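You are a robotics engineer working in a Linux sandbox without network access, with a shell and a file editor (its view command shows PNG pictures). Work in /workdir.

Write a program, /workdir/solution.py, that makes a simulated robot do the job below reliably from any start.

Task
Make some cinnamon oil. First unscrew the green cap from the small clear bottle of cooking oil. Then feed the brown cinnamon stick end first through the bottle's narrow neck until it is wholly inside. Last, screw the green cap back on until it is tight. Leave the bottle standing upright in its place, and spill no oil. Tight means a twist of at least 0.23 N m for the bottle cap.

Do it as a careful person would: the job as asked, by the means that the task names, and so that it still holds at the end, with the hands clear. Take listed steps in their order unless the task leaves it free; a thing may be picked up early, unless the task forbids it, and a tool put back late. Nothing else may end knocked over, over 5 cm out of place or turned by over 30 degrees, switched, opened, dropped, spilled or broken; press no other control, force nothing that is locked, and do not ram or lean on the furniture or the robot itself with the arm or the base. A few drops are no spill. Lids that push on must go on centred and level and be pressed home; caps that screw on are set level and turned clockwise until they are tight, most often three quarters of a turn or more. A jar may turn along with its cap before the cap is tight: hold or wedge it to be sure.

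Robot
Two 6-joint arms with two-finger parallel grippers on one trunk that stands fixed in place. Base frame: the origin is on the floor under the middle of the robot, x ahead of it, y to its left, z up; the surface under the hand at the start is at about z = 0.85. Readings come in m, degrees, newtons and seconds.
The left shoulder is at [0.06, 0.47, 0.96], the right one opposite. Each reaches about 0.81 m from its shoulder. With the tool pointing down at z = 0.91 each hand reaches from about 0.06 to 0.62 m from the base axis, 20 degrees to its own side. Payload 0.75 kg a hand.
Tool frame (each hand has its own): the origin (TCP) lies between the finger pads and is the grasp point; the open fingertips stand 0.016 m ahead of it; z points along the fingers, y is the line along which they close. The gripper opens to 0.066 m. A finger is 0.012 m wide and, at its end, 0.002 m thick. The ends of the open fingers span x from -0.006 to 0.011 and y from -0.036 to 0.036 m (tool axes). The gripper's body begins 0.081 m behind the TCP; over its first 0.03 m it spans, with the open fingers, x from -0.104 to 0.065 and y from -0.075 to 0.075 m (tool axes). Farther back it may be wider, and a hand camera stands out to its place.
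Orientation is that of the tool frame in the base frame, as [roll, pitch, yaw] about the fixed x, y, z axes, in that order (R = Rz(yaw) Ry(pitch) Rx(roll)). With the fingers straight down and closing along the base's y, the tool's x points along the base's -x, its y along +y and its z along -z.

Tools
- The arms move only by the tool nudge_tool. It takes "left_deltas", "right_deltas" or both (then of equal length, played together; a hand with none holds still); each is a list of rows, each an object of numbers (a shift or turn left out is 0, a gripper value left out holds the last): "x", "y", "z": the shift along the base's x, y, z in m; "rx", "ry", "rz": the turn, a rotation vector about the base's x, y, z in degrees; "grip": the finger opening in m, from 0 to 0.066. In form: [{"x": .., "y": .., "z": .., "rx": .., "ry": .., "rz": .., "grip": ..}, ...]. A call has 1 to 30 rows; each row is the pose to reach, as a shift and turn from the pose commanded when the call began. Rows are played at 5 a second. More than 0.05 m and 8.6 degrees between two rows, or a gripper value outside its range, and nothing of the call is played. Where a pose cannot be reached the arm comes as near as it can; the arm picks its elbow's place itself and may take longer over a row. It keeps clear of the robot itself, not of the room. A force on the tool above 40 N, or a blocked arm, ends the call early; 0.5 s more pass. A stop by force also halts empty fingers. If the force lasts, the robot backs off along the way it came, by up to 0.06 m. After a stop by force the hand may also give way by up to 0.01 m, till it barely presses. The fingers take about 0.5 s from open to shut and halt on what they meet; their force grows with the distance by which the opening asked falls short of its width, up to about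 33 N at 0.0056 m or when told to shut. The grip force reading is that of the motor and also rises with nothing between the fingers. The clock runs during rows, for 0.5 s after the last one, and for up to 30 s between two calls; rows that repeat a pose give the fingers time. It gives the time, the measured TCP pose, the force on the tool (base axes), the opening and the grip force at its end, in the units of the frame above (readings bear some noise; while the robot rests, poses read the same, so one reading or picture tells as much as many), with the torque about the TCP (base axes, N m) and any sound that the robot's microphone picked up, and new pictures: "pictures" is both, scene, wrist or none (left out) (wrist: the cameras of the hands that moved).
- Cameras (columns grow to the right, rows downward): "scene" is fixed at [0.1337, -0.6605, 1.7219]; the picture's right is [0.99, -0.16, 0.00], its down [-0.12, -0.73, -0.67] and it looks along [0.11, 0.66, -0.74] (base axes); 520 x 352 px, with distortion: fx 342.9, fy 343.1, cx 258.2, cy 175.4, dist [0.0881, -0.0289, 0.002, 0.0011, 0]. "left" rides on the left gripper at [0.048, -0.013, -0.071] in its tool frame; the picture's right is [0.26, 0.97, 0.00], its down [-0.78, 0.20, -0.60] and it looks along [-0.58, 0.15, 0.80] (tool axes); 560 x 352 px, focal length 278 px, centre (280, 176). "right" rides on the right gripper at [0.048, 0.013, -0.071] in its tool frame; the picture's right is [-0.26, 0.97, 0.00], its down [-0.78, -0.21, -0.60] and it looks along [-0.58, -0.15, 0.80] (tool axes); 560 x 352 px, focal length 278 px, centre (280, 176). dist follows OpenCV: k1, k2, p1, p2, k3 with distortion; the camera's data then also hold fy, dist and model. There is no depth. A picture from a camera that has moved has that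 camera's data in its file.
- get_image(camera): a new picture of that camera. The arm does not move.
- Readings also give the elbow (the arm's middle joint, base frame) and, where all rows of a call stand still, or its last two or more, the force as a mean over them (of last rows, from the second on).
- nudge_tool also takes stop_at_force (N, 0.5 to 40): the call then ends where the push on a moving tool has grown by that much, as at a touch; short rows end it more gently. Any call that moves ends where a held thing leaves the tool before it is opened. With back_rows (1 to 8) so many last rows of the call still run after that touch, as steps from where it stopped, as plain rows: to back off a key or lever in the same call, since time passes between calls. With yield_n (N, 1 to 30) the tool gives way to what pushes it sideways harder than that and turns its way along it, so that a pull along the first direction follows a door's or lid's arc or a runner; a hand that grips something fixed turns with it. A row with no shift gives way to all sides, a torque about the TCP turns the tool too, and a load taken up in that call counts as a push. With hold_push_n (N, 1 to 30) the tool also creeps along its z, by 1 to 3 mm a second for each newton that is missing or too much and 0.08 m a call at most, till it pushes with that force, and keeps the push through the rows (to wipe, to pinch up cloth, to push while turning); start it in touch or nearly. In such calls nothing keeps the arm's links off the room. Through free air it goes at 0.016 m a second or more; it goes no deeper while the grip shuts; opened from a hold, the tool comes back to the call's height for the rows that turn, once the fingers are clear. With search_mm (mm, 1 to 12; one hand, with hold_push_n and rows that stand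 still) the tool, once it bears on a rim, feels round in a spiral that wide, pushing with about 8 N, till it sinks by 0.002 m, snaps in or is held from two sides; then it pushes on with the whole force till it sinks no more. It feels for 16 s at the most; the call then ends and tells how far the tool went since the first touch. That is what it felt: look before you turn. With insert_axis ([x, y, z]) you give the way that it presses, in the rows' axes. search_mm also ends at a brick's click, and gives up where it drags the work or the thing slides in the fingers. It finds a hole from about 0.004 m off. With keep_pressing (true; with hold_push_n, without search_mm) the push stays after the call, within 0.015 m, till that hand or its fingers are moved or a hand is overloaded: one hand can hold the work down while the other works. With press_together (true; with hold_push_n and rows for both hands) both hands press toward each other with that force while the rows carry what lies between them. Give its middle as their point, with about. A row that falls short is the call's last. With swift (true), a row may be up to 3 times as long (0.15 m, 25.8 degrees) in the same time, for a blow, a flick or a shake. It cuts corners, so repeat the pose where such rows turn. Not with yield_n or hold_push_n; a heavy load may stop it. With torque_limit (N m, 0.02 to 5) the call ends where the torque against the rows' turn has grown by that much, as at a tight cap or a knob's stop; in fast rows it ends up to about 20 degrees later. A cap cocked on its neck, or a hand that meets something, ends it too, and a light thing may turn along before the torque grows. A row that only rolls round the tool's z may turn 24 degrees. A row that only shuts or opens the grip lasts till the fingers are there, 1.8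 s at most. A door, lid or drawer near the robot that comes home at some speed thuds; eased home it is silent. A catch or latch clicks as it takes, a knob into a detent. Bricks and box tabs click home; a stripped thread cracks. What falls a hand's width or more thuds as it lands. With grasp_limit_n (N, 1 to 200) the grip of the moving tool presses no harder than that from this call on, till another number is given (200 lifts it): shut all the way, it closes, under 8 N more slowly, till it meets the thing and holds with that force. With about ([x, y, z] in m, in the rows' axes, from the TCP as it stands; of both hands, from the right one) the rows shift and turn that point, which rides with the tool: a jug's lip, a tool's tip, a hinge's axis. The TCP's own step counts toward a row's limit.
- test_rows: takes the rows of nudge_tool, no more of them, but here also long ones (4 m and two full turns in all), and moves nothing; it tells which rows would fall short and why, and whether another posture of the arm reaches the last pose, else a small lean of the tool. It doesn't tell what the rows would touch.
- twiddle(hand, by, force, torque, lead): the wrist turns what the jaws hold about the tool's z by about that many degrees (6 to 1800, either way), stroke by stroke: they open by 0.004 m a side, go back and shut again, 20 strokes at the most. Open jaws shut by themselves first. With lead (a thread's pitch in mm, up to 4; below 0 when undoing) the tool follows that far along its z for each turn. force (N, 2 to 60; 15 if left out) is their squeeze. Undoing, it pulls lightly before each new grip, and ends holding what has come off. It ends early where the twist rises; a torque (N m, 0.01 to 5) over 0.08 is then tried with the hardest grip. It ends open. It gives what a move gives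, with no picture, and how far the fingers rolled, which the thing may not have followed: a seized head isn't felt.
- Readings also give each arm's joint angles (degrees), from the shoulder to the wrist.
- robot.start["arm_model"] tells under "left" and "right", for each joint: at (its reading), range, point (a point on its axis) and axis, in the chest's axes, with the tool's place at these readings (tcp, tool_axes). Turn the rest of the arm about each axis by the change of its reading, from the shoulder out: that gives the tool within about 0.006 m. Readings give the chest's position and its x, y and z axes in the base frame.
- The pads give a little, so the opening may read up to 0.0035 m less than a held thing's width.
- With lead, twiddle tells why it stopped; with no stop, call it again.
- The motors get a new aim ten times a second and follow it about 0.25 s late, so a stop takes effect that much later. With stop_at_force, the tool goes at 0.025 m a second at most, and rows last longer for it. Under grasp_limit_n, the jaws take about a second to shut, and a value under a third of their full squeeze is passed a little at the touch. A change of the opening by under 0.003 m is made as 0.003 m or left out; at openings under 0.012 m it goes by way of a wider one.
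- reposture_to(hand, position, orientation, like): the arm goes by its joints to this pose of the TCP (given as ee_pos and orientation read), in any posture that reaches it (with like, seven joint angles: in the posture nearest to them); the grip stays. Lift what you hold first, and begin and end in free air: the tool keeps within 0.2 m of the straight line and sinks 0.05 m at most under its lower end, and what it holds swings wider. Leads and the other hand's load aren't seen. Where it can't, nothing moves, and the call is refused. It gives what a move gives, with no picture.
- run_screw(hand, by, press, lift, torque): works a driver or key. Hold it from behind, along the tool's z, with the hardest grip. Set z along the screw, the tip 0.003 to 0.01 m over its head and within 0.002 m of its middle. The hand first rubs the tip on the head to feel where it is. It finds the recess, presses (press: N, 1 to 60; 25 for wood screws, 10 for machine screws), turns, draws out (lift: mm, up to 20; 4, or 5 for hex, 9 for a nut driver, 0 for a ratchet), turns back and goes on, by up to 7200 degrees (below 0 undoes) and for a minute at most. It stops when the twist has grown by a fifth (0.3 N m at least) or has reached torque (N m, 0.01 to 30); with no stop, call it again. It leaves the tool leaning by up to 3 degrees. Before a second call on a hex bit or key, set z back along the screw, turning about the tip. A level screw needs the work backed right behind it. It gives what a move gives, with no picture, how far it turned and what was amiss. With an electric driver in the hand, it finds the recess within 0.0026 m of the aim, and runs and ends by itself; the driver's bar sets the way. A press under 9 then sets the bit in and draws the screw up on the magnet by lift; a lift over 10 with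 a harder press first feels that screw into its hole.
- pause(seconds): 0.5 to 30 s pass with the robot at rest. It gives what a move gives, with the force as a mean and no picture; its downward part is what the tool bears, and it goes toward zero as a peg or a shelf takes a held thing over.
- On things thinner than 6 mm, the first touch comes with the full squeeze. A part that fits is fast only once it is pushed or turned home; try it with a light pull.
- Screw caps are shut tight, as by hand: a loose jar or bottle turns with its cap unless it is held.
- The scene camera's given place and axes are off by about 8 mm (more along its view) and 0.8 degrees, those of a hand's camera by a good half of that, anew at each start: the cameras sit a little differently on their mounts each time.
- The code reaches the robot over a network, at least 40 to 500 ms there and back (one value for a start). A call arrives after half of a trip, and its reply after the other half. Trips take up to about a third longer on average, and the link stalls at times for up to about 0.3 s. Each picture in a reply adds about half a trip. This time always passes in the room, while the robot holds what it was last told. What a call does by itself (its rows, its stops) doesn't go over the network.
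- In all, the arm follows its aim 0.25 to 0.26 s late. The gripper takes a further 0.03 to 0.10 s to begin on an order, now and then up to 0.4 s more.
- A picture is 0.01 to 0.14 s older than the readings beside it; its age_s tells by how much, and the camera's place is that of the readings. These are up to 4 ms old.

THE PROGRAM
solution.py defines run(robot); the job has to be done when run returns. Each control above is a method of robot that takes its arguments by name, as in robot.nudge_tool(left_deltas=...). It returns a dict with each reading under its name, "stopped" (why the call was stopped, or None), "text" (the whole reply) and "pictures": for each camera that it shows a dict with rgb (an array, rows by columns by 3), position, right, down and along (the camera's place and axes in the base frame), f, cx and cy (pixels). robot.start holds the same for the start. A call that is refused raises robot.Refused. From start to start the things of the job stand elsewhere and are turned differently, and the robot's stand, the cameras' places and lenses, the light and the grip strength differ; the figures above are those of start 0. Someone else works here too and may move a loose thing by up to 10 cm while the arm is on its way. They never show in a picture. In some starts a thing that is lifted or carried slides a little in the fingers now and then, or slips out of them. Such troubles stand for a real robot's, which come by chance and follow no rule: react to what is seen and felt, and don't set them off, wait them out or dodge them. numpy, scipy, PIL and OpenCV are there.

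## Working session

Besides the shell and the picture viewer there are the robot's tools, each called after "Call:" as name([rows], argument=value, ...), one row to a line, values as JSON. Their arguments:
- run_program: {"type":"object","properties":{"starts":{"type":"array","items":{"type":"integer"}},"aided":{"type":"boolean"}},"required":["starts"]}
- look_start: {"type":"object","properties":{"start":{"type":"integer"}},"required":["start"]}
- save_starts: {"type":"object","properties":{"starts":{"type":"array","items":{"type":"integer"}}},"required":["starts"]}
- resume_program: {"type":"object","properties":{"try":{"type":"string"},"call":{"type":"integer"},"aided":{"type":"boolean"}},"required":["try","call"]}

Start 0 reads:
t: 0.0
left_ee_pos: [0.3007, 0.4704, 1.1579]
left_orientation: [-179.9, -0.4, -180.0]
left_force: [0.2, 0.4, 0.6]
left_ft_torque: [-0.01, 0.05, -0.02]
left_gripper_width: 0.066
left_gripper_force: 0.1
left_joint angles: [-0.1, -19.2, 0.0, 90.8, 0.1, 108.8, -0.2]
left_elbow: [0.0169, 0.4701, 1.263]
right_ee_pos: [0.3007, -0.4695, 1.1584]
right_orientation: [179.9, -0.3, 179.9]
right_force: [0.6, -0.4, 1.0]
right_ft_torque: [0.02, 0.06, -0.01]
right_gripper_width: 0.066
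right_gripper_force: 0.1
right_joint angles: [0.0, -19.2, 0.0, 90.7, 0.2, 108.9, 0.1]
right_elbow: [0.0179, -0.4699, 1.2629]
chest position: [0.0001, -0.0, 0.9599]
chest axes: [[1.0, 0.0, 0.0], [0.0, 1.0, 0.0], [0.0, 0.0, 1.0]]
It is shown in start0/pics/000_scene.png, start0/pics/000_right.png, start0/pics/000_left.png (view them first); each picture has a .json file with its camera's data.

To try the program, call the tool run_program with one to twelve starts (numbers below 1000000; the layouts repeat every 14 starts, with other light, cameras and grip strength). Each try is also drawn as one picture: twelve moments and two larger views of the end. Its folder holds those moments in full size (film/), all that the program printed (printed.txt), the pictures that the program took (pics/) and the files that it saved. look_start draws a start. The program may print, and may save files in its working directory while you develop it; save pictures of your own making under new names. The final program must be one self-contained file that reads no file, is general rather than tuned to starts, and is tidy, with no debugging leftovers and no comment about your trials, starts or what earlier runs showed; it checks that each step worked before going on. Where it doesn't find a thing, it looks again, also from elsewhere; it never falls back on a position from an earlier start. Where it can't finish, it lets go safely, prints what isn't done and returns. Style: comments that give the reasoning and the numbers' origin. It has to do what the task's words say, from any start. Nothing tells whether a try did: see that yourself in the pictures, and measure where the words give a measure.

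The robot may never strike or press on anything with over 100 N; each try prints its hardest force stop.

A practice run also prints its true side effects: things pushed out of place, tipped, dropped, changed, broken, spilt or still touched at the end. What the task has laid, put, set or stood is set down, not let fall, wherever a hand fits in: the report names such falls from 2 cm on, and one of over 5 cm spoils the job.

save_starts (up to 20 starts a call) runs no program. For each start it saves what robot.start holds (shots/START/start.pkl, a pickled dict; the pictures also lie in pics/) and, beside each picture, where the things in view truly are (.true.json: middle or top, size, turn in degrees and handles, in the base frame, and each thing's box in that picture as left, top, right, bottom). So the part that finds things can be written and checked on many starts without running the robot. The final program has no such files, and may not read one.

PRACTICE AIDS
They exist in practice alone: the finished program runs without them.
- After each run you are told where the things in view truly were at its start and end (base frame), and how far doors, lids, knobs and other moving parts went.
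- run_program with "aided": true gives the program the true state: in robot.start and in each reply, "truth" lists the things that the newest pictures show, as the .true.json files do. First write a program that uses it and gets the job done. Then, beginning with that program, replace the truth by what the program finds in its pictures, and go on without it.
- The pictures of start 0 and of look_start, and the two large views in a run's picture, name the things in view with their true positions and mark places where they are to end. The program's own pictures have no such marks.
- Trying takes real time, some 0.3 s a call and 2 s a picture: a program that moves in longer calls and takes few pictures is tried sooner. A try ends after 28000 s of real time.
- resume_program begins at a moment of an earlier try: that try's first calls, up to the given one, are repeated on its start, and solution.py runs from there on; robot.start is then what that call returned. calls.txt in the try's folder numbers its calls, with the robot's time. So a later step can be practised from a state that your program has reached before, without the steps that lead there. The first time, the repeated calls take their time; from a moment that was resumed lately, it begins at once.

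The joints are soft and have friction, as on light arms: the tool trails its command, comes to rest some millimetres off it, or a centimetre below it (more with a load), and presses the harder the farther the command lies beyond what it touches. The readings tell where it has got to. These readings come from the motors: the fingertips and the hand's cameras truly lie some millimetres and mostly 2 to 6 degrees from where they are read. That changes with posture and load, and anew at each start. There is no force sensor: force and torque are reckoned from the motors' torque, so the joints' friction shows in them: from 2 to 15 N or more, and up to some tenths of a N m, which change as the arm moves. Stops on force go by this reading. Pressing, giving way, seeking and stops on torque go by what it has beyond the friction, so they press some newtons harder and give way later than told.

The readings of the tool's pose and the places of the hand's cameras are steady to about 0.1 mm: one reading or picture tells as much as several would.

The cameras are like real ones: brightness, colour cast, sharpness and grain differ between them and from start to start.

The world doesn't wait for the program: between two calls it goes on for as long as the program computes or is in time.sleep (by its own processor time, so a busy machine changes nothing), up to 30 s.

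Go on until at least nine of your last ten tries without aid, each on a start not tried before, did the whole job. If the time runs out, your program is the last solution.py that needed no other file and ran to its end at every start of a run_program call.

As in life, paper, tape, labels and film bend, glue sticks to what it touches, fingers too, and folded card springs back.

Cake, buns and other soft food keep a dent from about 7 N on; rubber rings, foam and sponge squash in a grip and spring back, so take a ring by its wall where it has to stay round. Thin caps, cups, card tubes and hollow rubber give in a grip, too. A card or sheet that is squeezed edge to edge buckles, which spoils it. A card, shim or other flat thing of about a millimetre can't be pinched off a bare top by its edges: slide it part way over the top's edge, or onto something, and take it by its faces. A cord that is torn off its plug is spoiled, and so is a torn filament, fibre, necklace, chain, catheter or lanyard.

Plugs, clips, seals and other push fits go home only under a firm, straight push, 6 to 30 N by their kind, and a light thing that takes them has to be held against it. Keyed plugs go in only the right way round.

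```bash
cd /workdir; ls -laR . | head -50; cat start0/pics/*.json; nproc; free -g; python3 -V; pip list 2>/dev/null
```

```text
.:
total 16
drwxr-xr-x  4 agent agent 4096 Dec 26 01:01 .
drwxr-xr-x 22 root  root  4096 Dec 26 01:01 ..
drwxr-xr-x  2 agent agent 4096 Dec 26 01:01 pics
drwxr-xr-x  3 agent agent 4096 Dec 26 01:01 start0

./pics:
total 8
drwxr-xr-x 2 agent agent 4096 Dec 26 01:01 .
drwxr-xr-x 4 agent agent 4096 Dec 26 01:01 ..

./start0:
total 12
drwxr-xr-x 3 agent agent 4096 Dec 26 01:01 .
drwxr-xr-x 4 agent agent 4096 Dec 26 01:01 ..
drwxr-xr-x 2 agent agent 4096 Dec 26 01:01 pics

./start0/pics:
total 772
drwxr-xr-x 2 agent agent   4096 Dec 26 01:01 .
drwxr-xr-x 3 agent agent   4096 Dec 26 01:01 ..
-rw-r--r-- 1 agent agent    197 Jan  1  1970 000_left.json
-rw-r--r-- 1 agent agent 268941 Jan  1  1970 000_left.png
-rw-r--r-- 1 agent agent    199 Jan  1  1970 000_right.json
-rw-r--r-- 1 agent agent 214680 Jan  1  1970 000_right.png
-rw-r--r-- 1 agent agent    275 Jan  1  1970 000_scene.json
-rw-r--r-- 1 agent agent 279929 Jan  1  1970 000_scene.png
{"position": [0.2536, 0.4581, 1.229], "right": [-0.2561, 0.9667, 0.0002], "down": [0.7796, 0.2064, 0.5913], "along": [0.5715, 0.1516, -0.8065], "f": 277.7, "cx": 280.0, "cy": 176.0, "age_s": 0.139}{"position": [0.2528, -0.457, 1.2285], "right": [0.2578, 0.9662, 0.0009], "down": [0.7788, -0.2083, 0.5917], "along": [0.5718, -0.1519, -0.8062], "f": 277.7, "cx": 280.0, "cy": 176.0, "age_s": 0.112}{"position": [0.1337, -0.6605, 1.7219], "right": [0.9866, -0.1629, 0.0], "down": [-0.1204, -0.7291, -0.6737], "along": [0.1098, 0.6647, -0.739], "f": 342.9, "cx": 258.2, "cy": 175.4, "fy": 343.1, "dist": [0.0881, -0.0289, 0.002, 0.0011, 0], "model": "radial", "age_s": 0.113}2
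               total        used        free      shared  buff/cache   available
Mem:               3           0           3           0           0           3
Swap:              0           0           0
Python 3.13.15
```

View /workdir/start0/pics/000_scene.png

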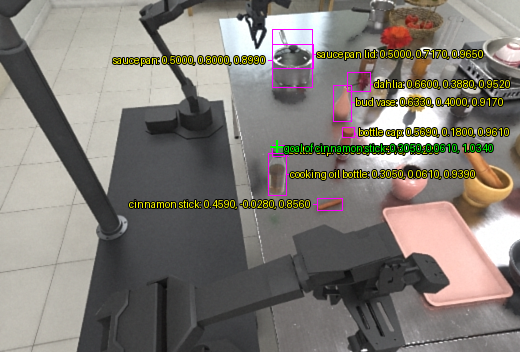

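View /workdir/start0/pics/000_right.png

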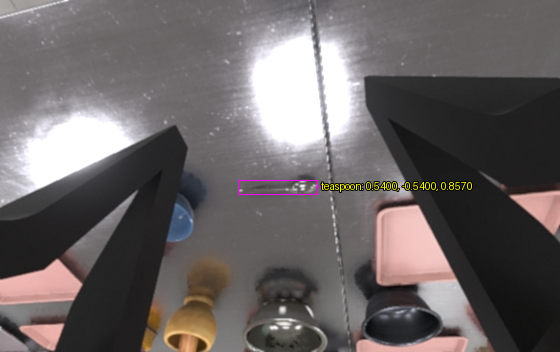

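View /workdir/start0/pics/000_left.png

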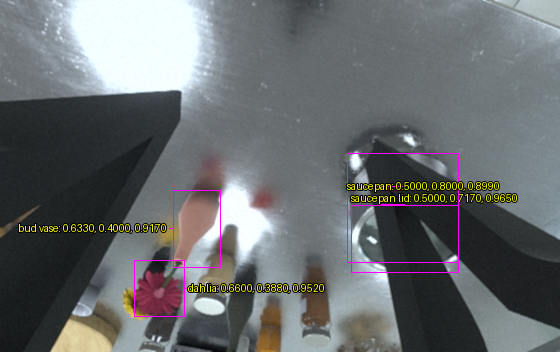

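Call:
save_starts(starts=[0,1,2,3,4,5,6,7,8,9,10,11,12,13,14,15,16,17,18,19])

```text
shots/0: start.pkl, pics/000_scene.true.json, pics/000_right.true.json, pics/000_left.true.json
shots/1: start.pkl, pics/000_scene.true.json, pics/000_right.true.json, pics/000_left.true.json
shots/2: start.pkl, pics/000_scene.true.json, pics/000_right.true.json, pics/000_left.true.json
shots/3: start.pkl, pics/000_scene.true.json, pics/000_right.true.json, pics/000_left.true.json
shots/4: start.pkl, pics/000_scene.true.json, pics/000_right.true.json, pics/000_left.true.json
shots/5: start.pkl, pics/000_scene.true.json, pics/000_right.true.json, pics/000_left.true.json
shots/6: start.pkl, pics/000_scene.true.json, pics/000_right.true.json, pics/000_left.true.json
shots/7: start.pkl, pics/000_scene.true.json, pics/000_right.true.json, pics/000_left.true.json
shots/8: start.pkl, pics/000_scene.true.json, pics/000_right.true.json, pics/000_left.true.json
shots/9: start.pkl, pics/000_scene.true.json, pics/000_right.true.json, pics/000_left.true.json
shots/10: start.pkl, pics/000_scene.true.json, pics/000_right.true.json, pics/000_left.true.json
shots/11: start.pkl, pics/000_scene.true.json, pics/000_right.true.json, pics/000_left.true.json
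shots/12: start.pkl, pics/000_scene.true.json, pics/000_right.true.json, pics/000_left.true.json
shots/13: start.pkl, pics/000_scene.true.json, pics/000_right.true.json, pics/000_left.true.json
shots/14: start.pkl, pics/000_scene.true.json, pics/000_right.true.json, pics/000_left.true.json
shots/15: start.pkl, pics/000_scene.true.json, pics/000_right.true.json, pics/000_left.true.json
shots/16: start.pkl, pics/000_scene.true.json, pics/000_right.true.json, pics/000_left.true.json
shots/17: start.pkl, pics/000_scene.true.json, pics/000_right.true.json, pics/000_left.true.json
shots/18: start.pkl, pics/000_scene.true.json, pics/000_right.true.json, pics/000_left.true.json
shots/19: start.pkl, pics/000_scene.true.json, pics/000_right.true.json, pics/000_left.true.json
```

```bash
cd /workdir; ls shots/0 shots/0/pics; cat shots/0/pics/000_scene.true.json; echo; python3 -c "
import pickle
d=pickle.load(open('shots/0/start.pkl','rb'))
for k,v in d.items():
    if k=='pictures':
        for c,p in v.items(): print(c,{a:(b if a!='rgb' else b.shape) for a,b in p.items()})
    else: print(k,':',v)
"
```

```text
shots/0:
pics
start.pkl

shots/0/pics:
000_left.json
000_left.png
000_left.true.json
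000_right.json
000_right.png
000_right.true.json
000_scene.json
000_scene.png
000_scene.true.json
{"time_s": 0.0, "things": [{"name": "cooking oil bottle", "centre": [0.305, 0.061, 0.939], "size": [0.054, 0.054, 0.178], "yaw": -155.0, "tilt": 0, "foot_top_z": [0.85, 1.028], "box": [268, 153, 286, 195]}, {"name": "cinnamon stick", "centre": [0.459, -0.028, 0.856], "size": [0.085, 0.014, 0.011], "yaw": 14.0, "tilt": 0, "foot_top_z": [0.85, 0.861], "box": [317, 198, 342, 210]}, {"name": "saucepan lid", "centre": [0.5, 0.717, 0.965], "size": [0.18, 0.18, 0.058], "yaw": 90.0, "tilt": 0, "foot_top_z": [0.936, 0.995], "handles": [[0.5, 0.717, 0.988]], "box": [272, 44, 313, 68]}, {"name": "teaspoon", "centre": [0.54, -0.54, 0.857], "size": [0.14, 0.029, 0.014], "yaw": 90.0, "tilt": 0, "foot_top_z": [0.85, 0.864], "handles": [[0.54, -0.559, 0.857]]}, {"name": "dahlia", "centre": [0.66, 0.388, 0.952], "size": [0.069, 0.068, 0.191], "yaw": -1.0, "tilt": 10, "foot_top_z": [0.851, 1.053], "box": [347, 72, 370, 91]}, {"name": "bottle cap", "centre": [0.305, 0.061, 1.023], "size": [0.032, 0.032, 0.016], "yaw": -155.0, "tilt": 0, "foot_top_z": [1.015, 1.031], "box": [272, 145, 284, 156]}, {"name": "bud vase", "centre": [0.633, 0.4, 0.917], "size": [0.062, 0.062, 0.135], "yaw": 0.0, "tilt": 0, "foot_top_z": [0.85, 0.985], "box": [333, 85, 351, 121]}, {"name": "saucepan", "centre": [0.5, 0.8, 0.899], "size": [0.344, 0.178, 0.097], "yaw": 90.0, "tilt": 0, "foot_top_z": [0.85, 0.947], "handles": [[0.5, 0.909, 0.935]], "box": [272, 29, 312, 87]}, {"name": "bottle cap", "centre": [0.569, 0.18, 0.961], "size": [0.036, 0.036, 0.016], "yaw": 0.0, "tilt": 0, "foot_top_z": [0.953, 0.969], "box": [342, 127, 354, 137]}]}
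stopped : None
text : t: 0.0
left_ee_pos: [0.3007, 0.4704, 1.1579]
left_orientation: [-179.9, -0.4, -180.0]
left_force: [0.2, 0.4, 0.6]
left_ft_torque: [-0.01, 0.05, -0.02]
left_gripper_width: 0.066
left_gripper_force: 0.1
left_joint angles: [-0.1, -19.2, 0.0, 90.8, 0.1, 108.8, -0.2]
left_elbow: [0.0169, 0.4701, 1.263]
right_ee_pos: [0.3007, -0.4695, 1.1584]
right_orientation: [179.9, -0.3, 179.9]
right_force: [0.6, -0.4, 1.0]
right_ft_torque: [0.02, 0.06, -0.01]
right_gripper_width: 0.066
right_gripper_force: 0.1
right_joint angles: [0.0, -19.2, 0.0, 90.7, 0.2, 108.9, 0.1]
right_elbow: [0.0179, -0.4699, 1.2629]
chest position: [0.0001, -0.0, 0.9599]
chest axes: [[1.0, 0.0, 0.0], [0.0, 1.0, 0.0], [0.0, 0.0, 1.0]]
t : 0.0
left_ee_pos : [0.3007, 0.4704, 1.1579]
left_orientation : [-179.9, -0.4, -180.0]
left_force : [0.2, 0.4, 0.6]
left_ft_torque : [-0.01, 0.05, -0.02]
left_gripper_width : 0.066
left_gripper_force : 0.1
left_joint angles : [-0.1, -19.2, 0.0, 90.8, 0.1, 108.8, -0.2]
left_elbow : [0.0169, 0.4701, 1.263]
right_ee_pos : [0.3007, -0.4695, 1.1584]
right_orientation : [179.9, -0.3, 179.9]
right_force : [0.6, -0.4, 1.0]
right_ft_torque : [0.02, 0.06, -0.01]
right_gripper_width : 0.066
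right_gripper_force : 0.1
right_joint angles : [0.0, -19.2, 0.0, 90.7, 0.2, 108.9, 0.1]
right_elbow : [0.0179, -0.4699, 1.2629]
chest position : [0.0001, -0.0, 0.9599]
chest axes : [[1.0, 0.0, 0.0], [0.0, 1.0, 0.0], [0.0, 0.0, 1.0]]
scene {'position': array([ 0.1337, -0.6605,  1.7219]), 'right': array([ 0.9866, -0.1629,  0.    ]), 'down': array([-0.1204, -0.7291, -0.6737]), 'along': array([ 0.1098,  0.6647, -0.739 ]), 'f': 342.9, 'cx': 258.2, 'cy': 175.4, 'fy': 343.1, 'dist': array([ 0.0881, -0.0289,  0.002 ,  0.0011,  0.    ]), 'model': 'radial', 'age_s': 0.113, 'rgb': (352, 520, 3)}
right {'position': array([ 0.2528, -0.457 ,  1.2285]), 'right': array([2.578e-01, 9.662e-01, 9.000e-04]), 'down': array([ 0.7788, -0.2083,  0.5917]), 'along': array([ 0.5718, -0.1519, -0.8062]), 'f': 277.7, 'cx': 280.0, 'cy': 176.0, 'age_s': 0.112, 'rgb': (352, 560, 3)}
left {'position': array([0.2536, 0.4581, 1.229 ]), 'right': array([-2.561e-01,  9.667e-01,  2.000e-04]), 'down': array([0.7796, 0.2064, 0.5913]), 'along': array([ 0.5715,  0.1516, -0.8065]), 'f': 277.7, 'cx': 280.0, 'cy': 176.0, 'age_s': 0.139, 'rgb': (352, 560, 3)}
arm_model : {'left': {'at': [-0.13, -19.22, 0.0, 90.78, 0.06, 108.85, -0.15], 'range': [[-175.0, 175.0], [-104.0, 70.0], [0.0, 0.0], [2.0, 178.0], [-175.0, 175.0], [-105.0, 126.0], [-175.0, 175.0]], 'point': [[0.06, 0.47, -0.048], [0.06, 0.47, 0.0], [0.06, 0.47, 0.0], [0.0175, 0.4699, 0.3029], [0.2072, 0.4703, 0.3661], [0.3021, 0.4705, 0.3978], [0.3013, 0.4704, 0.293]], 'axis': [[0.0, 0.0, -1.0], [-0.0022, 1.0, 0.0], [0.0, 0.0, 0.0], [-0.0022, 1.0, 0.0], [-0.9487, -0.0021, -0.3163], [-0.0019, 1.0, -0.001], [0.0072, 0.001, 1.0]], 'slides': [False, False, False, False, False, False, False], 'tcp': [0.3007, 0.4703, 0.198], 'tool_axes': [[-1.0, 0.0, 0.0064], [0.0, 1.0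, -0.001], [-0.0064, -0.001, -1.0]]}, 'right': {'at': [-0.01, -19.2, 0.0, 90.7, 0.16, 108.88, 0.11], 'range': [[-175.0, 175.0], [-104.0, 70.0], [0.0, 0.0], [2.0, 178.0], [-175.0, 175.0], [-105.0, 126.0], [-175.0, 175.0]], 'point': [[0.06, -0.47, -0.0481], [0.06, -0.47, 0.0], [0.06, -0.47, 0.0], [0.0176, -0.47, 0.3029], [0.2072, -0.47, 0.3663], [0.3021, -0.4701, 0.3981], [0.3014, -0.4698, 0.2933]], 'axis': [[0.0, 0.0, 1.0], [0.0003, 1.0, 0.0], [0.0, 0.0, 0.0], [0.0003, 1.0, 0.0], [0.9483, -0.0002, 0.3173], [-0.0006, 1.0, 0.0026], [-0.0066, 0.0026, -1.0]], 'slides': [False, False, False, False, False, False, False], 'tcp': [0.3008, -0.4695, 0.1983], 'tool_axes': [[-1.0, 0.002, 0.0058], [0.0021, 1.0, 0.0026], [-0.0058, 0.0026, -1.0]]}}
```

```bash
cd /workdir; python3 -c "
import json
for s in range(20):
    d=json.load(open(f'shots/{s}/pics/000_scene.true.json'))
    print(s, type(d))
    L=d if isinstance(d,list) else d.get('things',d)
    for t in L: print('   ',t)
" | head -150; python3 -c "
import numpy, scipy, cv2, PIL; print(numpy.__version__, scipy.__version__, cv2.__version__, PIL.__version__)
import importlib
for m in ['matplotlib','sklearn','torch','mujoco','skimage','numba']:
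    try: importlib.import_module(m); print(m,'ok')
    except Exception as e: print(m,'no')
"; which gcc g++
```

```text
0 <class 'dict'>
    {'name': 'cooking oil bottle', 'centre': [0.305, 0.061, 0.939], 'size': [0.054, 0.054, 0.178], 'yaw': -155.0, 'tilt': 0, 'foot_top_z': [0.85, 1.028], 'box': [268, 153, 286, 195]}
    {'name': 'cinnamon stick', 'centre': [0.459, -0.028, 0.856], 'size': [0.085, 0.014, 0.011], 'yaw': 14.0, 'tilt': 0, 'foot_top_z': [0.85, 0.861], 'box': [317, 198, 342, 210]}
    {'name': 'saucepan lid', 'centre': [0.5, 0.717, 0.965], 'size': [0.18, 0.18, 0.058], 'yaw': 90.0, 'tilt': 0, 'foot_top_z': [0.936, 0.995], 'handles': [[0.5, 0.717, 0.988]], 'box': [272, 44, 313, 68]}
    {'name': 'teaspoon', 'centre': [0.54, -0.54, 0.857], 'size': [0.14, 0.029, 0.014], 'yaw': 90.0, 'tilt': 0, 'foot_top_z': [0.85, 0.864], 'handles': [[0.54, -0.559, 0.857]]}
    {'name': 'dahlia', 'centre': [0.66, 0.388, 0.952], 'size': [0.069, 0.068, 0.191], 'yaw': -1.0, 'tilt': 10, 'foot_top_z': [0.851, 1.053], 'box': [347, 72, 370, 91]}
    {'name': 'bottle cap', 'centre': [0.305, 0.061, 1.023], 'size': [0.032, 0.032, 0.016], 'yaw': -155.0, 'tilt': 0, 'foot_top_z': [1.015, 1.031], 'box': [272, 145, 284, 156]}
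    {'name': 'bud vase', 'centre': [0.633, 0.4, 0.917], 'size': [0.062, 0.062, 0.135], 'yaw': 0.0, 'tilt': 0, 'foot_top_z': [0.85, 0.985], 'box': [333, 85, 351, 121]}
    {'name': 'saucepan', 'centre': [0.5, 0.8, 0.899], 'size': [0.344, 0.178, 0.097], 'yaw': 90.0, 'tilt': 0, 'foot_top_z': [0.85, 0.947], 'handles': [[0.5, 0.909, 0.935]], 'box': [272, 29, 312, 87]}
    {'name': 'bottle cap', 'centre': [0.569, 0.18, 0.961], 'size': [0.036, 0.036, 0.016], 'yaw': 0.0, 'tilt': 0, 'foot_top_z': [0.953, 0.969], 'box': [342, 127, 354, 137]}
1 <class 'dict'>
    {'name': 'cooking oil bottle', 'centre': [0.497, 0.099, 0.939], 'size': [0.054, 0.054, 0.178], 'yaw': 145.0, 'tilt': 0, 'foot_top_z': [0.85, 1.028], 'box': [300, 226, 321, 271]}
    {'name': 'cinnamon stick', 'centre': [0.477, -0.046, 0.856], 'size': [0.085, 0.014, 0.011], 'yaw': 45.0, 'tilt': 0, 'foot_top_z': [0.85, 0.861], 'box': [245, 257, 272, 274]}
    {'name': 'saucepan lid', 'centre': [0.5, 0.617, 0.965], 'size': [0.18, 0.18, 0.058], 'yaw': 90.0, 'tilt': 0, 'foot_top_z': [0.936, 0.995], 'handles': [[0.5, 0.617, 0.988]], 'box': [453, 197, 523, 244]}
    {'name': 'saucepan', 'centre': [0.5, 0.7, 0.899], 'size': [0.344, 0.178, 0.097], 'yaw': 90.0, 'tilt': 0, 'foot_top_z': [0.85, 0.947], 'handles': [[0.5, 0.809, 0.935]], 'box': [447, 202, 524, 264]}
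    {'name': 'teaspoon', 'centre': [0.54, -0.64, 0.857], 'size': [0.14, 0.029, 0.014], 'yaw': 90.0, 'tilt': 0, 'foot_top_z': [0.85, 0.864], 'handles': [[0.54, -0.659, 0.857]], 'box': [5, 311, 63, 327]}
    {'name': 'bottle cap', 'centre': [0.497, 0.099, 1.023], 'size': [0.032, 0.032, 0.016], 'yaw': 145.0, 'tilt': 0, 'foot_top_z': [1.015, 1.031], 'box': [307, 216, 320, 229]}
    {'name': 'dahlia', 'centre': [0.66, 0.288, 0.952], 'size': [0.069, 0.068, 0.191], 'yaw': -1.0, 'tilt': 10, 'foot_top_z': [0.851, 1.053], 'box': [391, 258, 424, 283]}
2 <class 'dict'>
    {'name': 'cooking oil bottle', 'centre': [0.498, -0.001, 0.939], 'size': [0.054, 0.054, 0.178], 'yaw': -175.0, 'tilt': 0, 'foot_top_z': [0.85, 1.028], 'box': [296, 218, 321, 260]}
    {'name': 'cinnamon stick', 'centre': [0.454, -0.162, 0.856], 'size': [0.085, 0.014, 0.011], 'yaw': 49.0, 'tilt': 0, 'foot_top_z': [0.85, 0.861], 'box': [266, 293, 296, 319]}
    {'name': 'saucepan lid', 'centre': [0.55, 0.717, 0.965], 'size': [0.18, 0.18, 0.058], 'yaw': 90.0, 'tilt': 0, 'foot_top_z': [0.936, 0.995], 'handles': [[0.55, 0.717, 0.988]], 'box': [321, 46, 374, 79]}
    {'name': 'teaspoon', 'centre': [0.59, -0.54, 0.857], 'size': [0.14, 0.029, 0.014], 'yaw': 90.0, 'tilt': 0, 'foot_top_z': [0.85, 0.864], 'handles': [[0.59, -0.559, 0.857]]}
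3 <class 'dict'>
    {'name': 'cooking oil bottle', 'centre': [0.397, 0.108, 0.939], 'size': [0.054, 0.054, 0.178], 'yaw': 91.0, 'tilt': 0, 'foot_top_z': [0.85, 1.028], 'box': [272, 243, 294, 280]}
    {'name': 'cinnamon stick', 'centre': [0.398, -0.294, 0.856], 'size': [0.085, 0.014, 0.011], 'yaw': 40.0, 'tilt': 0, 'foot_top_z': [0.85, 0.861], 'box': [134, 238, 148, 264]}
    {'name': 'saucepan lid', 'centre': [0.5, 0.617, 0.965], 'size': [0.18, 0.18, 0.058], 'yaw': 90.0, 'tilt': 0, 'foot_top_z': [0.936, 0.995], 'handles': [[0.5, 0.617, 0.988]], 'box': [463, 291, 527, 358]}
    {'name': 'saucepan', 'centre': [0.5, 0.7, 0.899], 'size': [0.344, 0.178, 0.097], 'yaw': 90.0, 'tilt': 0, 'foot_top_z': [0.85, 0.947], 'handles': [[0.5, 0.809, 0.935]], 'box': [451, 297, 527, 358]}
    {'name': 'bottle cap', 'centre': [0.397, 0.108, 1.023], 'size': [0.032, 0.032, 0.016], 'yaw': 91.0, 'tilt': 0, 'foot_top_z': [1.015, 1.031], 'box': [278, 232, 291, 246]}
    {'name': 'teaspoon', 'centre': [0.54, -0.64, 0.857], 'size': [0.14, 0.029, 0.014], 'yaw': 90.0, 'tilt': 0, 'foot_top_z': [0.85, 0.864], 'handles': [[0.54, -0.659, 0.857]], 'box': [-7, 279, 19, 290]}
4 <class 'dict'>
    {'name': 'cooking oil bottle', 'centre': [0.336, 0.114, 0.939], 'size': [0.054, 0.054, 0.178], 'yaw': 50.0, 'tilt': 0, 'foot_top_z': [0.85, 1.028], 'box': [307, 171, 329, 224]}
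    {'name': 'cinnamon stick', 'centre': [0.466, -0.178, 0.856], 'size': [0.085, 0.014, 0.011], 'yaw': 178.0, 'tilt': 0, 'foot_top_z': [0.85, 0.861], 'box': [310, 297, 349, 318]}
    {'name': 'bottle cap', 'centre': [0.336, 0.114, 1.023], 'size': [0.032, 0.032, 0.016], 'yaw': 50.0, 'tilt': 0, 'foot_top_z': [1.015, 1.031], 'box': [315, 162, 327, 173]}
    {'name': 'bottle cap', 'centre': [0.56, 0.08, 0.961], 'size': [0.036, 0.036, 0.016], 'yaw': 0.0, 'tilt': 0, 'foot_top_z': [0.953, 0.969], 'box': [393, 209, 410, 223]}
    {'name': 'chilli sauce bottle', 'centre': [0.56, 0.08, 0.908], 'size': [0.044, 0.044, 0.116], 'yaw': 0.0, 'tilt': 0, 'foot_top_z': [0.85, 0.966], 'box': [385, 218, 410, 256]}
    {'name': 'teaspoon', 'centre': [0.59, -0.64, 0.857], 'size': [0.14, 0.029, 0.014], 'yaw': 90.0, 'tilt': 0, 'foot_top_z': [0.85, 0.864], 'handles': [[0.59, -0.659, 0.857]]}
5 <class 'dict'>
    {'name': 'cooking oil bottle', 'centre': [0.412, 0.045, 0.939], 'size': [0.054, 0.054, 0.178], 'yaw': 116.0, 'tilt': 0, 'foot_top_z': [0.85, 1.028], 'box': [296, 206, 321, 246]}
    {'name': 'cinnamon stick', 'centre': [0.524, -0.243, 0.856], 'size': [0.085, 0.014, 0.011], 'yaw': 115.0, 'tilt': 0, 'foot_top_z': [0.85, 0.861], 'box': [198, 296, 229, 325]}
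    {'name': 'saucepan lid', 'centre': [0.55, 0.517, 0.965], 'size': [0.18, 0.18, 0.058], 'yaw': 90.0, 'tilt': 0, 'foot_top_z': [0.936, 0.995], 'handles': [[0.55, 0.517, 0.988]], 'box': [466, 184, 526, 247]}
    {'name': 'saucepan', 'centre': [0.55, 0.6, 0.899], 'size': [0.344, 0.178, 0.097], 'yaw': 90.0, 'tilt': 0, 'foot_top_z': [0.85, 0.947], 'handles': [[0.55, 0.709, 0.935]], 'box': [455, 189, 526, 261]}
6 <class 'dict'>
    {'name': 'cooking oil bottle', 'centre': [0.309, 0.001, 0.939], 'size': [0.054, 0.054, 0.178], 'yaw': 167.0, 'tilt': 0, 'foot_top_z': [0.85, 1.028], 'box': [202, 220, 230, 285]}
    {'name': 'cinnamon stick', 'centre': [0.397, -0.06, 0.856], 'size': [0.085, 0.014, 0.011], 'yaw': 0.0, 'tilt': 0, 'foot_top_z': [0.85, 0.861], 'box': [156, 275, 186, 304]}
    {'name': 'saucepan lid', 'centre': [0.5, 0.717, 0.965], 'size': [0.18, 0.18, 0.058], 'yaw': 90.0, 'tilt': 0, 'foot_top_z': [0.936, 0.995], 'handles': [[0.5, 0.717, 0.988]]}
    {'name': 'teaspoon', 'centre': [0.54, -0.54, 0.857], 'size': [0.14, 0.029, 0.014], 'yaw': 90.0, 'tilt': 0, 'foot_top_z': [0.85, 0.864], 'handles': [[0.54, -0.559, 0.857]], 'box': [-7, 254, 1, 264]}
    {'name': 'bottle cap', 'centre': [0.517, 0.18, 0.961], 'size': [0.036, 0.036, 0.016], 'yaw': 0.0, 'tilt': 0, 'foot_top_z': [0.953, 0.969], 'box': [214, 334, 237, 354]}
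    {'name': 'dahlia', 'centre': [0.66, 0.388, 0.952], 'size': [0.069, 0.068, 0.191], 'yaw': -1.0, 'tilt': 10, 'foot_top_z': [0.851, 1.053]}
    {'name': 'bud vase', 'centre': [0.633, 0.4, 0.917], 'size': [0.062, 0.062, 0.135], 'yaw': 0.0, 'tilt': 0, 'foot_top_z': [0.85, 0.985]}
    {'name': 'saucepan', 'centre': [0.5, 0.8, 0.899], 'size': [0.344, 0.178, 0.097], 'yaw': 90.0, 'tilt': 0, 'foot_top_z': [0.85, 0.947], 'handles': [[0.5, 0.909, 0.935]]}
7 <class 'dict'>
    {'name': 'cooking oil bottle', 'centre': [0.37, -0.008, 0.939], 'size': [0.054, 0.054, 0.178], 'yaw': -98.0, 'tilt': 0, 'foot_top_z': [0.85, 1.028], 'box': [191, 238, 219, 303]}
    {'name': 'cinnamon stick', 'centre': [0.464, -0.282, 0.856], 'size': [0.085, 0.014, 0.011], 'yaw': -11.0, 'tilt': 0, 'foot_top_z': [0.85, 0.861], 'box': [79, 258, 114, 280]}
    {'name': 'bottle cap', 'centre': [0.37, -0.008, 1.023], 'size': [0.032, 0.032, 0.016], 'yaw': -98.0, 'tilt': 0, 'foot_top_z': [1.015, 1.031], 'box': [193, 228, 209, 244]}
    {'name': 'saucepan lid', 'centre': [0.5, 0.667, 0.965], 'size': [0.18, 0.18, 0.058], 'yaw': 90.0, 'tilt': 0, 'foot_top_z': [0.936, 0.995], 'handles': [[0.5, 0.667, 0.988]]}
    {'name': 'saucepan', 'centre': [0.5, 0.75, 0.899], 'size': [0.344, 0.178, 0.097], 'yaw': 90.0, 'tilt': 0, 'foot_top_z': [0.85, 0.947], 'handles': [[0.5, 0.859, 0.935]]}
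    {'name': 'dahlia', 'centre': [0.66, 0.338, 0.952], 'size': [0.069, 0.068, 0.191], 'yaw': -1.0, 'tilt': 10, 'foot_top_z': [0.851, 1.053]}
    {'name': 'bud vase', 'centre': [0.633, 0.35, 0.917], 'size': [0.062, 0.062, 0.135], 'yaw': 0.0, 'tilt': 0, 'foot_top_z': [0.85, 0.985]}
8 <class 'dict'>
    {'name': 'cooking oil bottle', 'centre': [0.423, 0.092, 0.939], 'size': [0.054, 0.054, 0.178], 'yaw': -46.0, 'tilt': 0, 'foot_top_z': [0.85, 1.028], 'box': [198, 171, 223, 220]}
    {'name': 'cinnamon stick', 'centre': [0.326, -0.064, 0.856], 'size': [0.085, 0.014, 0.011], 'yaw': 37.0, 'tilt': 0, 'foot_top_z': [0.85, 0.861], 'box': [259, 182, 292, 189]}
    {'name': 'saucepan lid', 'centre': [0.5, 0.667, 0.965], 'size': [0.18, 0.18, 0.058], 'yaw': 90.0, 'tilt': 0, 'foot_top_z': [0.936, 0.995], 'handles': [[0.5, 0.667, 0.988]], 'box': [-9, 351, 12, 358]}
    {'name': 'teaspoon', 'centre': [0.54, -0.59, 0.857], 'size': [0.14, 0.029, 0.014], 'yaw': 90.0, 'tilt': 0, 'foot_top_z': [0.85, 0.864], 'handles': [[0.54, -0.609, 0.857]], 'box': [283, 52, 303, 71]}
    {'name': 'saucepan', 'centre': [0.5, 0.75, 0.899], 'size': [0.344, 0.178, 0.097], 'yaw': 90.0, 'tilt': 0, 'foot_top_z': [0.85, 0.947], 'handles': [[0.5, 0.859, 0.935]]}
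    {'name': 'bottle cap', 'centre': [0.423, 0.092, 1.023], 'size': [0.032, 0.032, 0.016], 'yaw': -46.0, 'tilt': 0, 'foot_top_z': [1.015, 1.031], 'box': [201, 160, 215, 175]}
    {'name': 'dahlia', 'centre': [0.66, 0.338, 0.952], 'size': [0.069, 0.068, 0.191], 'yaw': -1.0, 'tilt': 10, 'foot_top_z': [0.851, 1.053], 'box': [23, 184, 61, 220]}
    {'name': 'bud vase', 'centre': [0.633, 0.35, 0.917], 'size': [0.062, 0.062, 0.135], 'yaw': 0.0, 'tilt': 0, 'foot_top_z': [0.85, 0.985]}
9 <class 'dict'>
    {'name': 'cooking oil bottle', 'centre': [0.268, -0.03, 0.939], 'size': [0.054, 0.054, 0.178], 'yaw': -31.0, 'tilt': 0, 'foot_top_z': [0.85, 1.028], 'box': [258, 168, 279, 215]}
    {'name': 'cinnamon stick', 'centre': [0.455, -0.054, 0.856], 'size': [0.085, 0.014, 0.011], 'yaw': 5.0, 'tilt': 0, 'foot_top_z': [0.85, 0.861], 'box': [200, 174, 228, 185]}
    {'name': 'saucepan lid', 'centre': [0.5, 0.667, 0.965], 'size': [0.18, 0.18, 0.058], 'yaw': 90.0, 'tilt': 0, 'foot_top_z': [0.936, 0.995], 'handles': [[0.5, 0.667, 0.988]]}
    {'name': 'teaspoon', 'centre': [0.54, -0.59, 0.857], 'size': [0.14, 0.029, 0.014], 'yaw': 90.0, 'tilt': 0, 'foot_top_z': [0.85, 0.864], 'handles': [[0.54, -0.609, 0.857]], 'box': [255, 67, 273, 86]}
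    {'name': 'saucepan', 'centre': [0.5, 0.75, 0.899], 'size': [0.344, 0.178, 0.097], 'yaw': 90.0, 'tilt': 0, 'foot_top_z': [0.85, 0.947], 'handles': [[0.5, 0.859, 0.935]]}
    {'name': 'dahlia', 'centre': [0.66, 0.338, 0.952], 'size': [0.069, 0.068, 0.191], 'yaw': -1.0, 'tilt': 10, 'foot_top_z': [0.851, 1.053], 'box': [10, 205, 49, 239]}
    {'name': 'bud vase', 'centre': [0.633, 0.35, 0.917], 'size': [0.062, 0.062, 0.135], 'yaw': 0.0, 'tilt': 0, 'foot_top_z': [0.85, 0.985]}
10 <class 'dict'>
    {'name': 'cooking oil bottle', 'centre': [0.324, 0.022, 0.939], 'size': [0.054, 0.054, 0.178], 'yaw': 177.0, 'tilt': 0, 'foot_top_z': [0.85, 1.028], 'box': [257, 232, 282, 297]}
    {'name': 'cinnamon stick', 'centre': [0.255, -0.14, 0.856], 'size': [0.085, 0.014, 0.011], 'yaw': -81.0, 'tilt': 0, 'foot_top_z': [0.85, 0.861], 'box': [323, 261, 343, 282]}
    {'name': 'saucepan lid', 'centre': [0.5, 0.717, 0.965], 'size': [0.18, 0.18, 0.058], 'yaw': 90.0, 'tilt': 0, 'foot_top_z': [0.936, 0.995], 'handles': [[0.5, 0.717, 0.988]]}
    {'name': 'teaspoon', 'centre': [0.54, -0.54, 0.857], 'size': [0.14, 0.029, 0.014], 'yaw': 90.0, 'tilt': 0, 'foot_top_z': [0.85, 0.864], 'handles': [[0.54, -0.559, 0.857]], 'box': [319, 179, 344, 191]}
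    {'name': 'dahlia', 'centre': [0.66, 0.388, 0.952], 'size': [0.069, 0.068, 0.191], 'yaw': -1.0, 'tilt': 10, 'foot_top_z': [0.851, 1.053], 'box': [18, 222, 43, 246]}
    {'name': 'saucepan', 'centre': [0.5, 0.8, 0.899], 'size': [0.344, 0.178, 0.097], 'yaw': 90.0, 'tilt': 0, 'foot_top_z': [0.85, 0.947], 'handles': [[0.5, 0.909, 0.935]]}
    {'name': 'bud vase', 'centre': [0.633, 0.4, 0.917], 'size': [0.062, 0.062, 0.135], 'yaw': 0.0, 'tilt': 0, 'foot_top_z': [0.85, 0.985], 'box': [30, 254, 65, 317]}
    {'name': 'chilli sauce bottle', 'centre': [0.517, 0.18, 0.908], 'size': [0.044, 0.044, 0.116], 'yaw': 0.0, 'tilt': 0, 'foot_top_z': [0.85, 0.966]}
11 <class 'dict'>
    {'name': 'cooking oil bottle', 'centre': [0.462, 0.034, 0.939], 'size': [0.054, 0.054, 0.178], 'yaw': 21.0, 'tilt': 0, 'foot_top_z': [0.85, 1.028], 'box': [319, 203, 341, 252]}
    {'name': 'cinnamon stick', 'centre': [0.429, -0.101, 0.856], 'size': [0.085, 0.014, 0.011], 'yaw': -97.0, 'tilt': 0, 'foot_top_z': [0.85, 0.861], 'box': [273, 253, 301, 269]}
    {'name': 'saucepan lid', 'centre': [0.5, 0.717, 0.965], 'size': [0.18, 0.18, 0.058], 'yaw': 90.0, 'tilt': 0, 'foot_top_z': [0.936, 0.995], 'handles': [[0.5, 0.717, 0.988]], 'box': [443, 124, 500, 154]}
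    {'name': 'teaspoon', 'centre': [0.54, -0.54, 0.857], 'size': [0.14, 0.029, 0.014], 'yaw': 90.0, 'tilt': 0, 'foot_top_z': [0.85, 0.864], 'handles': [[0.54, -0.559, 0.857]]}
    {'name': 'dahlia', 'centre': [0.66, 0.388, 0.952], 'size': [0.069, 0.068, 0.191], 'yaw': -1.0, 'tilt': 10, 'foot_top_z': [0.851, 1.053], 'box': [460, 176, 488, 198]}
    {'name': 'saucepan', 'centre': [0.5, 0.8, 0.899], 'size': [0.344, 0.178, 0.097], 'yaw': 90.0, 'tilt': 0, 'foot_top_z': [0.85, 0.947], 'handles': [[0.5, 0.909, 0.935]], 'box': [439, 113, 510, 175]}
    {'name': 'bud vase', 'centre': [0.633, 0.4, 0.917], 'size': [0.062, 0.062, 0.135], 'yaw': 0.0, 'tilt': 0, 'foot_top_z': [0.85, 0.985], 'box': [440, 183, 465, 226]}
12 <class 'dict'>
    {'name': 'cooking oil bottle', 'centre': [0.524, 0.078, 0.939], 'size': [0.054, 0.054, 0.178], 'yaw': -79.0, 'tilt': 0, 'foot_top_z': [0.85, 1.028], 'box': [131, 262, 169, 334]}
    {'name': 'cinnamon stick', 'centre': [0.35, -0.227, 0.856], 'size': [0.085, 0.014, 0.011], 'yaw': 55.0, 'tilt': 0, 'foot_top_z': [0.85, 0.861], 'box': [134, 199, 140, 223]}
    {'name': 'saucepan lid', 'centre': [0.5, 0.717, 0.965], 'size': [0.18, 0.18, 0.058], 'yaw': 90.0, 'tilt': 0, 'foot_top_z': [0.936, 0.995], 'handles': [[0.5, 0.717, 0.988]]}
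    {'name': 'teaspoon', 'centre': [0.54, -0.54, 0.857], 'size': [0.14, 0.029, 0.014], 'yaw': 90.0, 'tilt': 0, 'foot_top_z': [0.85, 0.864], 'handles': [[0.54, -0.559, 0.857]], 'box': [-6, 183, 20, 204]}
    {'name': 'dahlia', 'centre': [0.66, 0.388, 0.952], 'size': [0.069, 0.068, 0.191], 'yaw': -1.0, 'tilt': 10, 'foot_top_z': [0.851, 1.053]}
    {'name': 'saucepan', 'centre': [0.5, 0.8, 0.899], 'size': [0.344, 0.178, 0.097], 'yaw': 90.0, 'tilt': 0, 'foot_top_z': [0.85, 0.947], 'handles': [[0.5, 0.909, 0.935]]}
    {'name': 'bud vase', 'centre': [0.633, 0.4, 0.917], 'size': [0.062, 0.062, 0.135], 'yaw': 0.0, 'tilt': 0, 'foot_top_z': [0.85, 0.985]}
13 <class 'dict'>
    {'name': 'cooking oil bottle', 'centre': [0.444, 0.06, 0.939], 'size': [0.054, 0.054, 0.178], 'yaw': 152.0, 'tilt': 0, 'foot_top_z': [0.85, 1.028], 'box': [329, 223, 359, 289]}
    {'name': 'cinnamon stick', 'centre': [0.418, -0.16, 0.856], 'size': [0.085, 0.014, 0.011], 'yaw': 31.0, 'tilt': 0, 'foot_top_z': [0.85, 0.861], 'box': [230, 294, 267, 317]}
    {'name': 'saucepan lid', 'centre': [0.5, 0.717, 0.965], 'size': [0.18, 0.18, 0.058], 'yaw': 90.0, 'tilt': 0, 'foot_top_z': [0.936, 0.995], 'handles': [[0.5, 0.717, 0.988]]}
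    {'name': 'teaspoon', 'centre': [0.54, -0.54, 0.857], 'size': [0.14, 0.029, 0.014], 'yaw': 90.0, 'tilt': 0, 'foot_top_z': [0.85, 0.864], 'handles': [[0.54, -0.559, 0.857]]}
    {'name': 'dahlia', 'centre': [0.66, 0.388, 0.952], 'size': [0.069, 0.068, 0.191], 'yaw': -1.0, 'tilt': 10, 'foot_top_z': [0.851, 1.053]}
    {'name': 'saucepan', 'centre': [0.5, 0.8, 0.899], 'size': [0.344, 0.178, 0.097], 'yaw': 90.0, 'tilt': 0, 'foot_top_z': [0.85, 0.947], 'handles': [[0.5, 0.909, 0.935]], 'box': [518, 190, 524, 218]}
    {'name': 'bud vase', 'centre': [0.633, 0.4, 0.917], 'size': [0.062, 0.062, 0.135], 'yaw': 0.0, 'tilt': 0, 'foot_top_z': [0.85, 0.985], 'box': [505, 256, 525, 299]}
14 <class 'dict'>
    {'name': 'cooking oil bottle', 'centre': [0.305, 0.061, 0.939], 'size': [0.054, 0.054, 0.178], 'yaw': -155.0, 'tilt': 0, 'foot_top_z': [0.85, 1.028], 'box': [224, 188, 245, 238]}
    {'name': 'cinnamon stick', 'centre': [0.459, -0.028, 0.856], 'size': [0.085, 0.014, 0.011], 'yaw': 14.0, 'tilt': 0, 'foot_top_z': [0.85, 0.861], 'box': [177, 195, 206, 200]}
    {'name': 'saucepan lid', 'centre': [0.5, 0.717, 0.965], 'size': [0.18, 0.18, 0.058], 'yaw': 90.0, 'tilt': 0, 'foot_top_z': [0.936, 0.995], 'handles': [[0.5, 0.717, 0.988]]}
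    {'name': 'teaspoon', 'centre': [0.54, -0.54, 0.857], 'size': [0.14, 0.029, 0.014], 'yaw': 90.0, 'tilt': 0, 'foot_top_z': [0.85, 0.864], 'handles': [[0.54, -0.559, 0.857]], 'box': [206, 95, 219, 112]}
    {'name': 'dahlia', 'centre': [0.66, 0.388, 0.952], 'size': [0.069, 0.068, 0.191], 'yaw': -1.0, 'tilt': 10, 'foot_top_z': [0.851, 1.053], 'box': [-10, 262, 26, 301]}
    {'name': 'bottle cap', 'centre': [0.305, 0.061, 1.023], 'size': [0.032, 0.032, 0.016], 'yaw': -155.0, 'tilt': 0, 'foot_top_z': [1.015, 1.031], 'box': [226, 179, 240, 192]}
    {'name': 'bud vase', 'centre': [0.633, 0.4, 0.917], 'size': [0.062, 0.062, 0.135], 'yaw': 0.0, 'tilt': 0, 'foot_top_z': [0.85, 0.985], 'box': [17, 293, 65, 345]}
    {'name': 'saucepan', 'centre': [0.5, 0.8, 0.899], 'size': [0.344, 0.178, 0.097], 'yaw': 90.0, 'tilt': 0, 'foot_top_z': [0.85, 0.947], 'handles': [[0.5, 0.909, 0.935]]}
    {'name': 'bottle cap', 'centre': [0.569, 0.18, 0.961], 'size': [0.036, 0.036, 0.016], 'yaw': 0.0, 'tilt': 0, 'foot_top_z': [0.953, 0.969], 'box': [105, 215, 116, 229]}
15 <class 'dict'>
    {'name': 'cooking oil bottle', 'centre': [0.497, 0.099, 0.939], 'size': [0.054, 0.054, 0.178], 'yaw': 145.0, 'tilt': 0, 'foot_top_z': [0.85, 1.028], 'box': [336, 235, 366, 282]}
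    {'name': 'cinnamon stick', 'centre': [0.477, -0.046, 0.856], 'size': [0.085, 0.014, 0.011], 'yaw': 45.0, 'tilt': 0, 'foot_top_z': [0.85, 0.861], 'box': [273, 277, 308, 294]}
    {'name': 'saucepan lid', 'centre': [0.5, 0.617, 0.965], 'size': [0.18, 0.18, 0.058], 'yaw': 90.0, 'tilt': 0, 'foot_top_z': [0.936, 0.995], 'handles': [[0.5, 0.617, 0.988]], 'box': [492, 159, 524, 209]}
    {'name': 'saucepan', 'centre': [0.5, 0.7, 0.899], 'size': [0.344, 0.178, 0.097], 'yaw': 90.0, 'tilt': 0, 'foot_top_z': [0.85, 0.947], 'handles': [[0.5, 0.809, 0.935]], 'box': [481, 164, 524, 232]}
    {'name': 'teaspoon', 'centre': [0.54, -0.64, 0.857], 'size': [0.14, 0.029, 0.014], 'yaw': 90.0, 'tilt': 0, 'foot_top_z': [0.85, 0.864], 'handles': [[0.54, -0.659, 0.857]]}
    {'name': 'bottle cap', 'centre': [0.497, 0.099, 1.023], 'size': [0.032, 0.032, 0.016], 'yaw': 145.0, 'tilt': 0, 'foot_top_z': [1.015, 1.031], 'box': [351, 225, 367, 241]}
    {'name': 'dahlia', 'centre': [0.66, 0.288, 0.952], 'size': [0.069, 0.068, 0.191], 'yaw': -1.0, 'tilt': 10, 'foot_top_z': [0.851, 1.053], 'box': [467, 261, 507, 293]}
16 <class 'dict'>
    {'name': 'cooking oil bottle', 'centre': [0.498, -0.001, 0.939], 'size': [0.054, 0.054, 0.178], 'yaw': -175.0, 'tilt': 0, 'foot_top_z': [0.85, 1.028], 'box': [329, 204, 359, 270]}
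    {'name': 'cinnamon stick', 'centre': [0.454, -0.162, 0.856], 'size': [0.085, 0.014, 0.011], 'yaw': 49.0, 'tilt': 0, 'foot_top_z': [0.85, 0.861], 'box': [292, 297, 328, 321]}
    {'name': 'saucepan lid', 'centre': [0.55, 0.717, 0.965], 'size': [0.18, 0.18, 0.058], 'yaw': 90.0, 'tilt': 0, 'foot_top_z': [0.936, 0.995], 'handles': [[0.55, 0.717, 0.988]], 'box': [358, 95, 412, 122]}
    {'name': 'teaspoon', 'centre': [0.59, -0.54, 0.857], 'size': [0.14, 0.029, 0.014], 'yaw': 90.0, 'tilt': 0, 'foot_top_z': [0.85, 0.864], 'handles': [[0.59, -0.559, 0.857]]}
17 <class 'dict'>
    {'name': 'cooking oil bottle', 'centre': [0.397, 0.108, 0.939], 'size': [0.054, 0.054, 0.178], 'yaw': 91.0, 'tilt': 0, 'foot_top_z': [0.85, 1.028], 'box': [259, 275, 288, 334]}
    {'name': 'cinnamon stick', 'centre': [0.398, -0.294, 0.856], 'size': [0.085, 0.014, 0.011], 'yaw': 40.0, 'tilt': 0, 'foot_top_z': [0.85, 0.861], 'box': [150, 208, 165, 235]}
    {'name': 'saucepan lid', 'centre': [0.5, 0.617, 0.965], 'size': [0.18, 0.18, 0.058], 'yaw': 90.0, 'tilt': 0, 'foot_top_z': [0.936, 0.995], 'handles': [[0.5, 0.617, 0.988]]}
    {'name': 'saucepan', 'centre': [0.5, 0.7, 0.899], 'size': [0.344, 0.178, 0.097], 'yaw': 90.0, 'tilt': 0, 'foot_top_z': [0.85, 0.947], 'handles': [[0.5, 0.809, 0.935]]}
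    {'name': 'bottle cap', 'centre': [0.397, 0.108, 1.023], 'size': [0.032, 0.032, 0.016], 'yaw': 91.0, 'tilt': 0, 'foot_top_z': [1.015, 1.031], 'box': [265, 259, 283, 279]}
    {'name': 'teaspoon', 'centre': [0.54, -0.64, 0.857], 'size': [0.14, 0.029, 0.014], 'yaw': 90.0, 'tilt': 0, 'foot_top_z': [0.85, 0.864], 'handles': [[0.54, -0.659, 0.857]], 'box': [28, 173, 54, 197]}
18 <class 'dict'>
    {'name': 'cooking oil bottle', 'centre': [0.336, 0.114, 0.939], 'size': [0.054, 0.054, 0.178], 'yaw': 50.0, 'tilt': 0, 'foot_top_z': [0.85, 1.028], 'box': [269, 218, 293, 275]}
    {'name': 'cinnamon stick', 'centre': [0.466, -0.178, 0.856], 'size': [0.085, 0.014, 0.011], 'yaw': 178.0, 'tilt': 0, 'foot_top_z': [0.85, 0.861], 'box': [139, 270, 163, 301]}
    {'name': 'saucepan lid', 'centre': [0.55, 0.617, 0.965], 'size': [0.18, 0.18, 0.058], 'yaw': 90.0, 'tilt': 0, 'foot_top_z': [0.936, 0.995], 'handles': [[0.55, 0.617, 0.988]], 'box': [496, 331, 529, 360]}
    {'name': 'bottle cap', 'centre': [0.336, 0.114, 1.023], 'size': [0.032, 0.032, 0.016], 'yaw': 50.0, 'tilt': 0, 'foot_top_z': [1.015, 1.031], 'box': [275, 208, 289, 222]}
    {'name': 'saucepan', 'centre': [0.55, 0.7, 0.899], 'size': [0.344, 0.178, 0.097], 'yaw': 90.0, 'tilt': 0, 'foot_top_z': [0.85, 0.947], 'handles': [[0.55, 0.809, 0.935]], 'box': [495, 339, 529, 360]}
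    {'name': 'teaspoon', 'centre': [0.59, -0.64, 0.857], 'size': [0.14, 0.029, 0.014], 'yaw': 90.0, 'tilt': 0, 'foot_top_z': [0.85, 0.864], 'handles': [[0.59, -0.659, 0.857]]}
19 <class 'dict'>
    {'name': 'cooking oil bottle', 'centre': [0.412, 0.045, 0.939], 'size': [0.054, 0.054, 0.178], 'yaw': 116.0, 'tilt': 0, 'foot_top_z': [0.85, 1.028], 'box': [317, 175, 338, 223]}
    {'name': 'cinnamon stick', 'centre': [0.524, -0.243, 0.856], 'size': [0.085, 0.014, 0.011], 'yaw': 115.0, 'tilt': 0, 'foot_top_z': [0.85, 0.861], 'box': [299, 283, 310, 312]}
    {'name': 'saucepan lid', 'centre': [0.55, 0.517, 0.965], 'size': [0.18, 0.18, 0.058], 'yaw': 90.0, 'tilt': 0, 'foot_top_z': [0.936, 0.995], 'handles': [[0.55, 0.517, 0.988]], 'box': [410, 122, 467, 153]}
2.3.5 1.16.1 4.12.0 12.3.0
matplotlib no
sklearn no
torch no
mujoco ok
skimage no
numba nowhich: no gcc in (/usr/local/sbin:/usr/local/bin:/usr/sbin:/usr/bin:/sbin:/bin)
which: no g++ in (/usr/local/sbin:/usr/local/bin:/usr/sbin:/usr/bin:/sbin:/bin)
```

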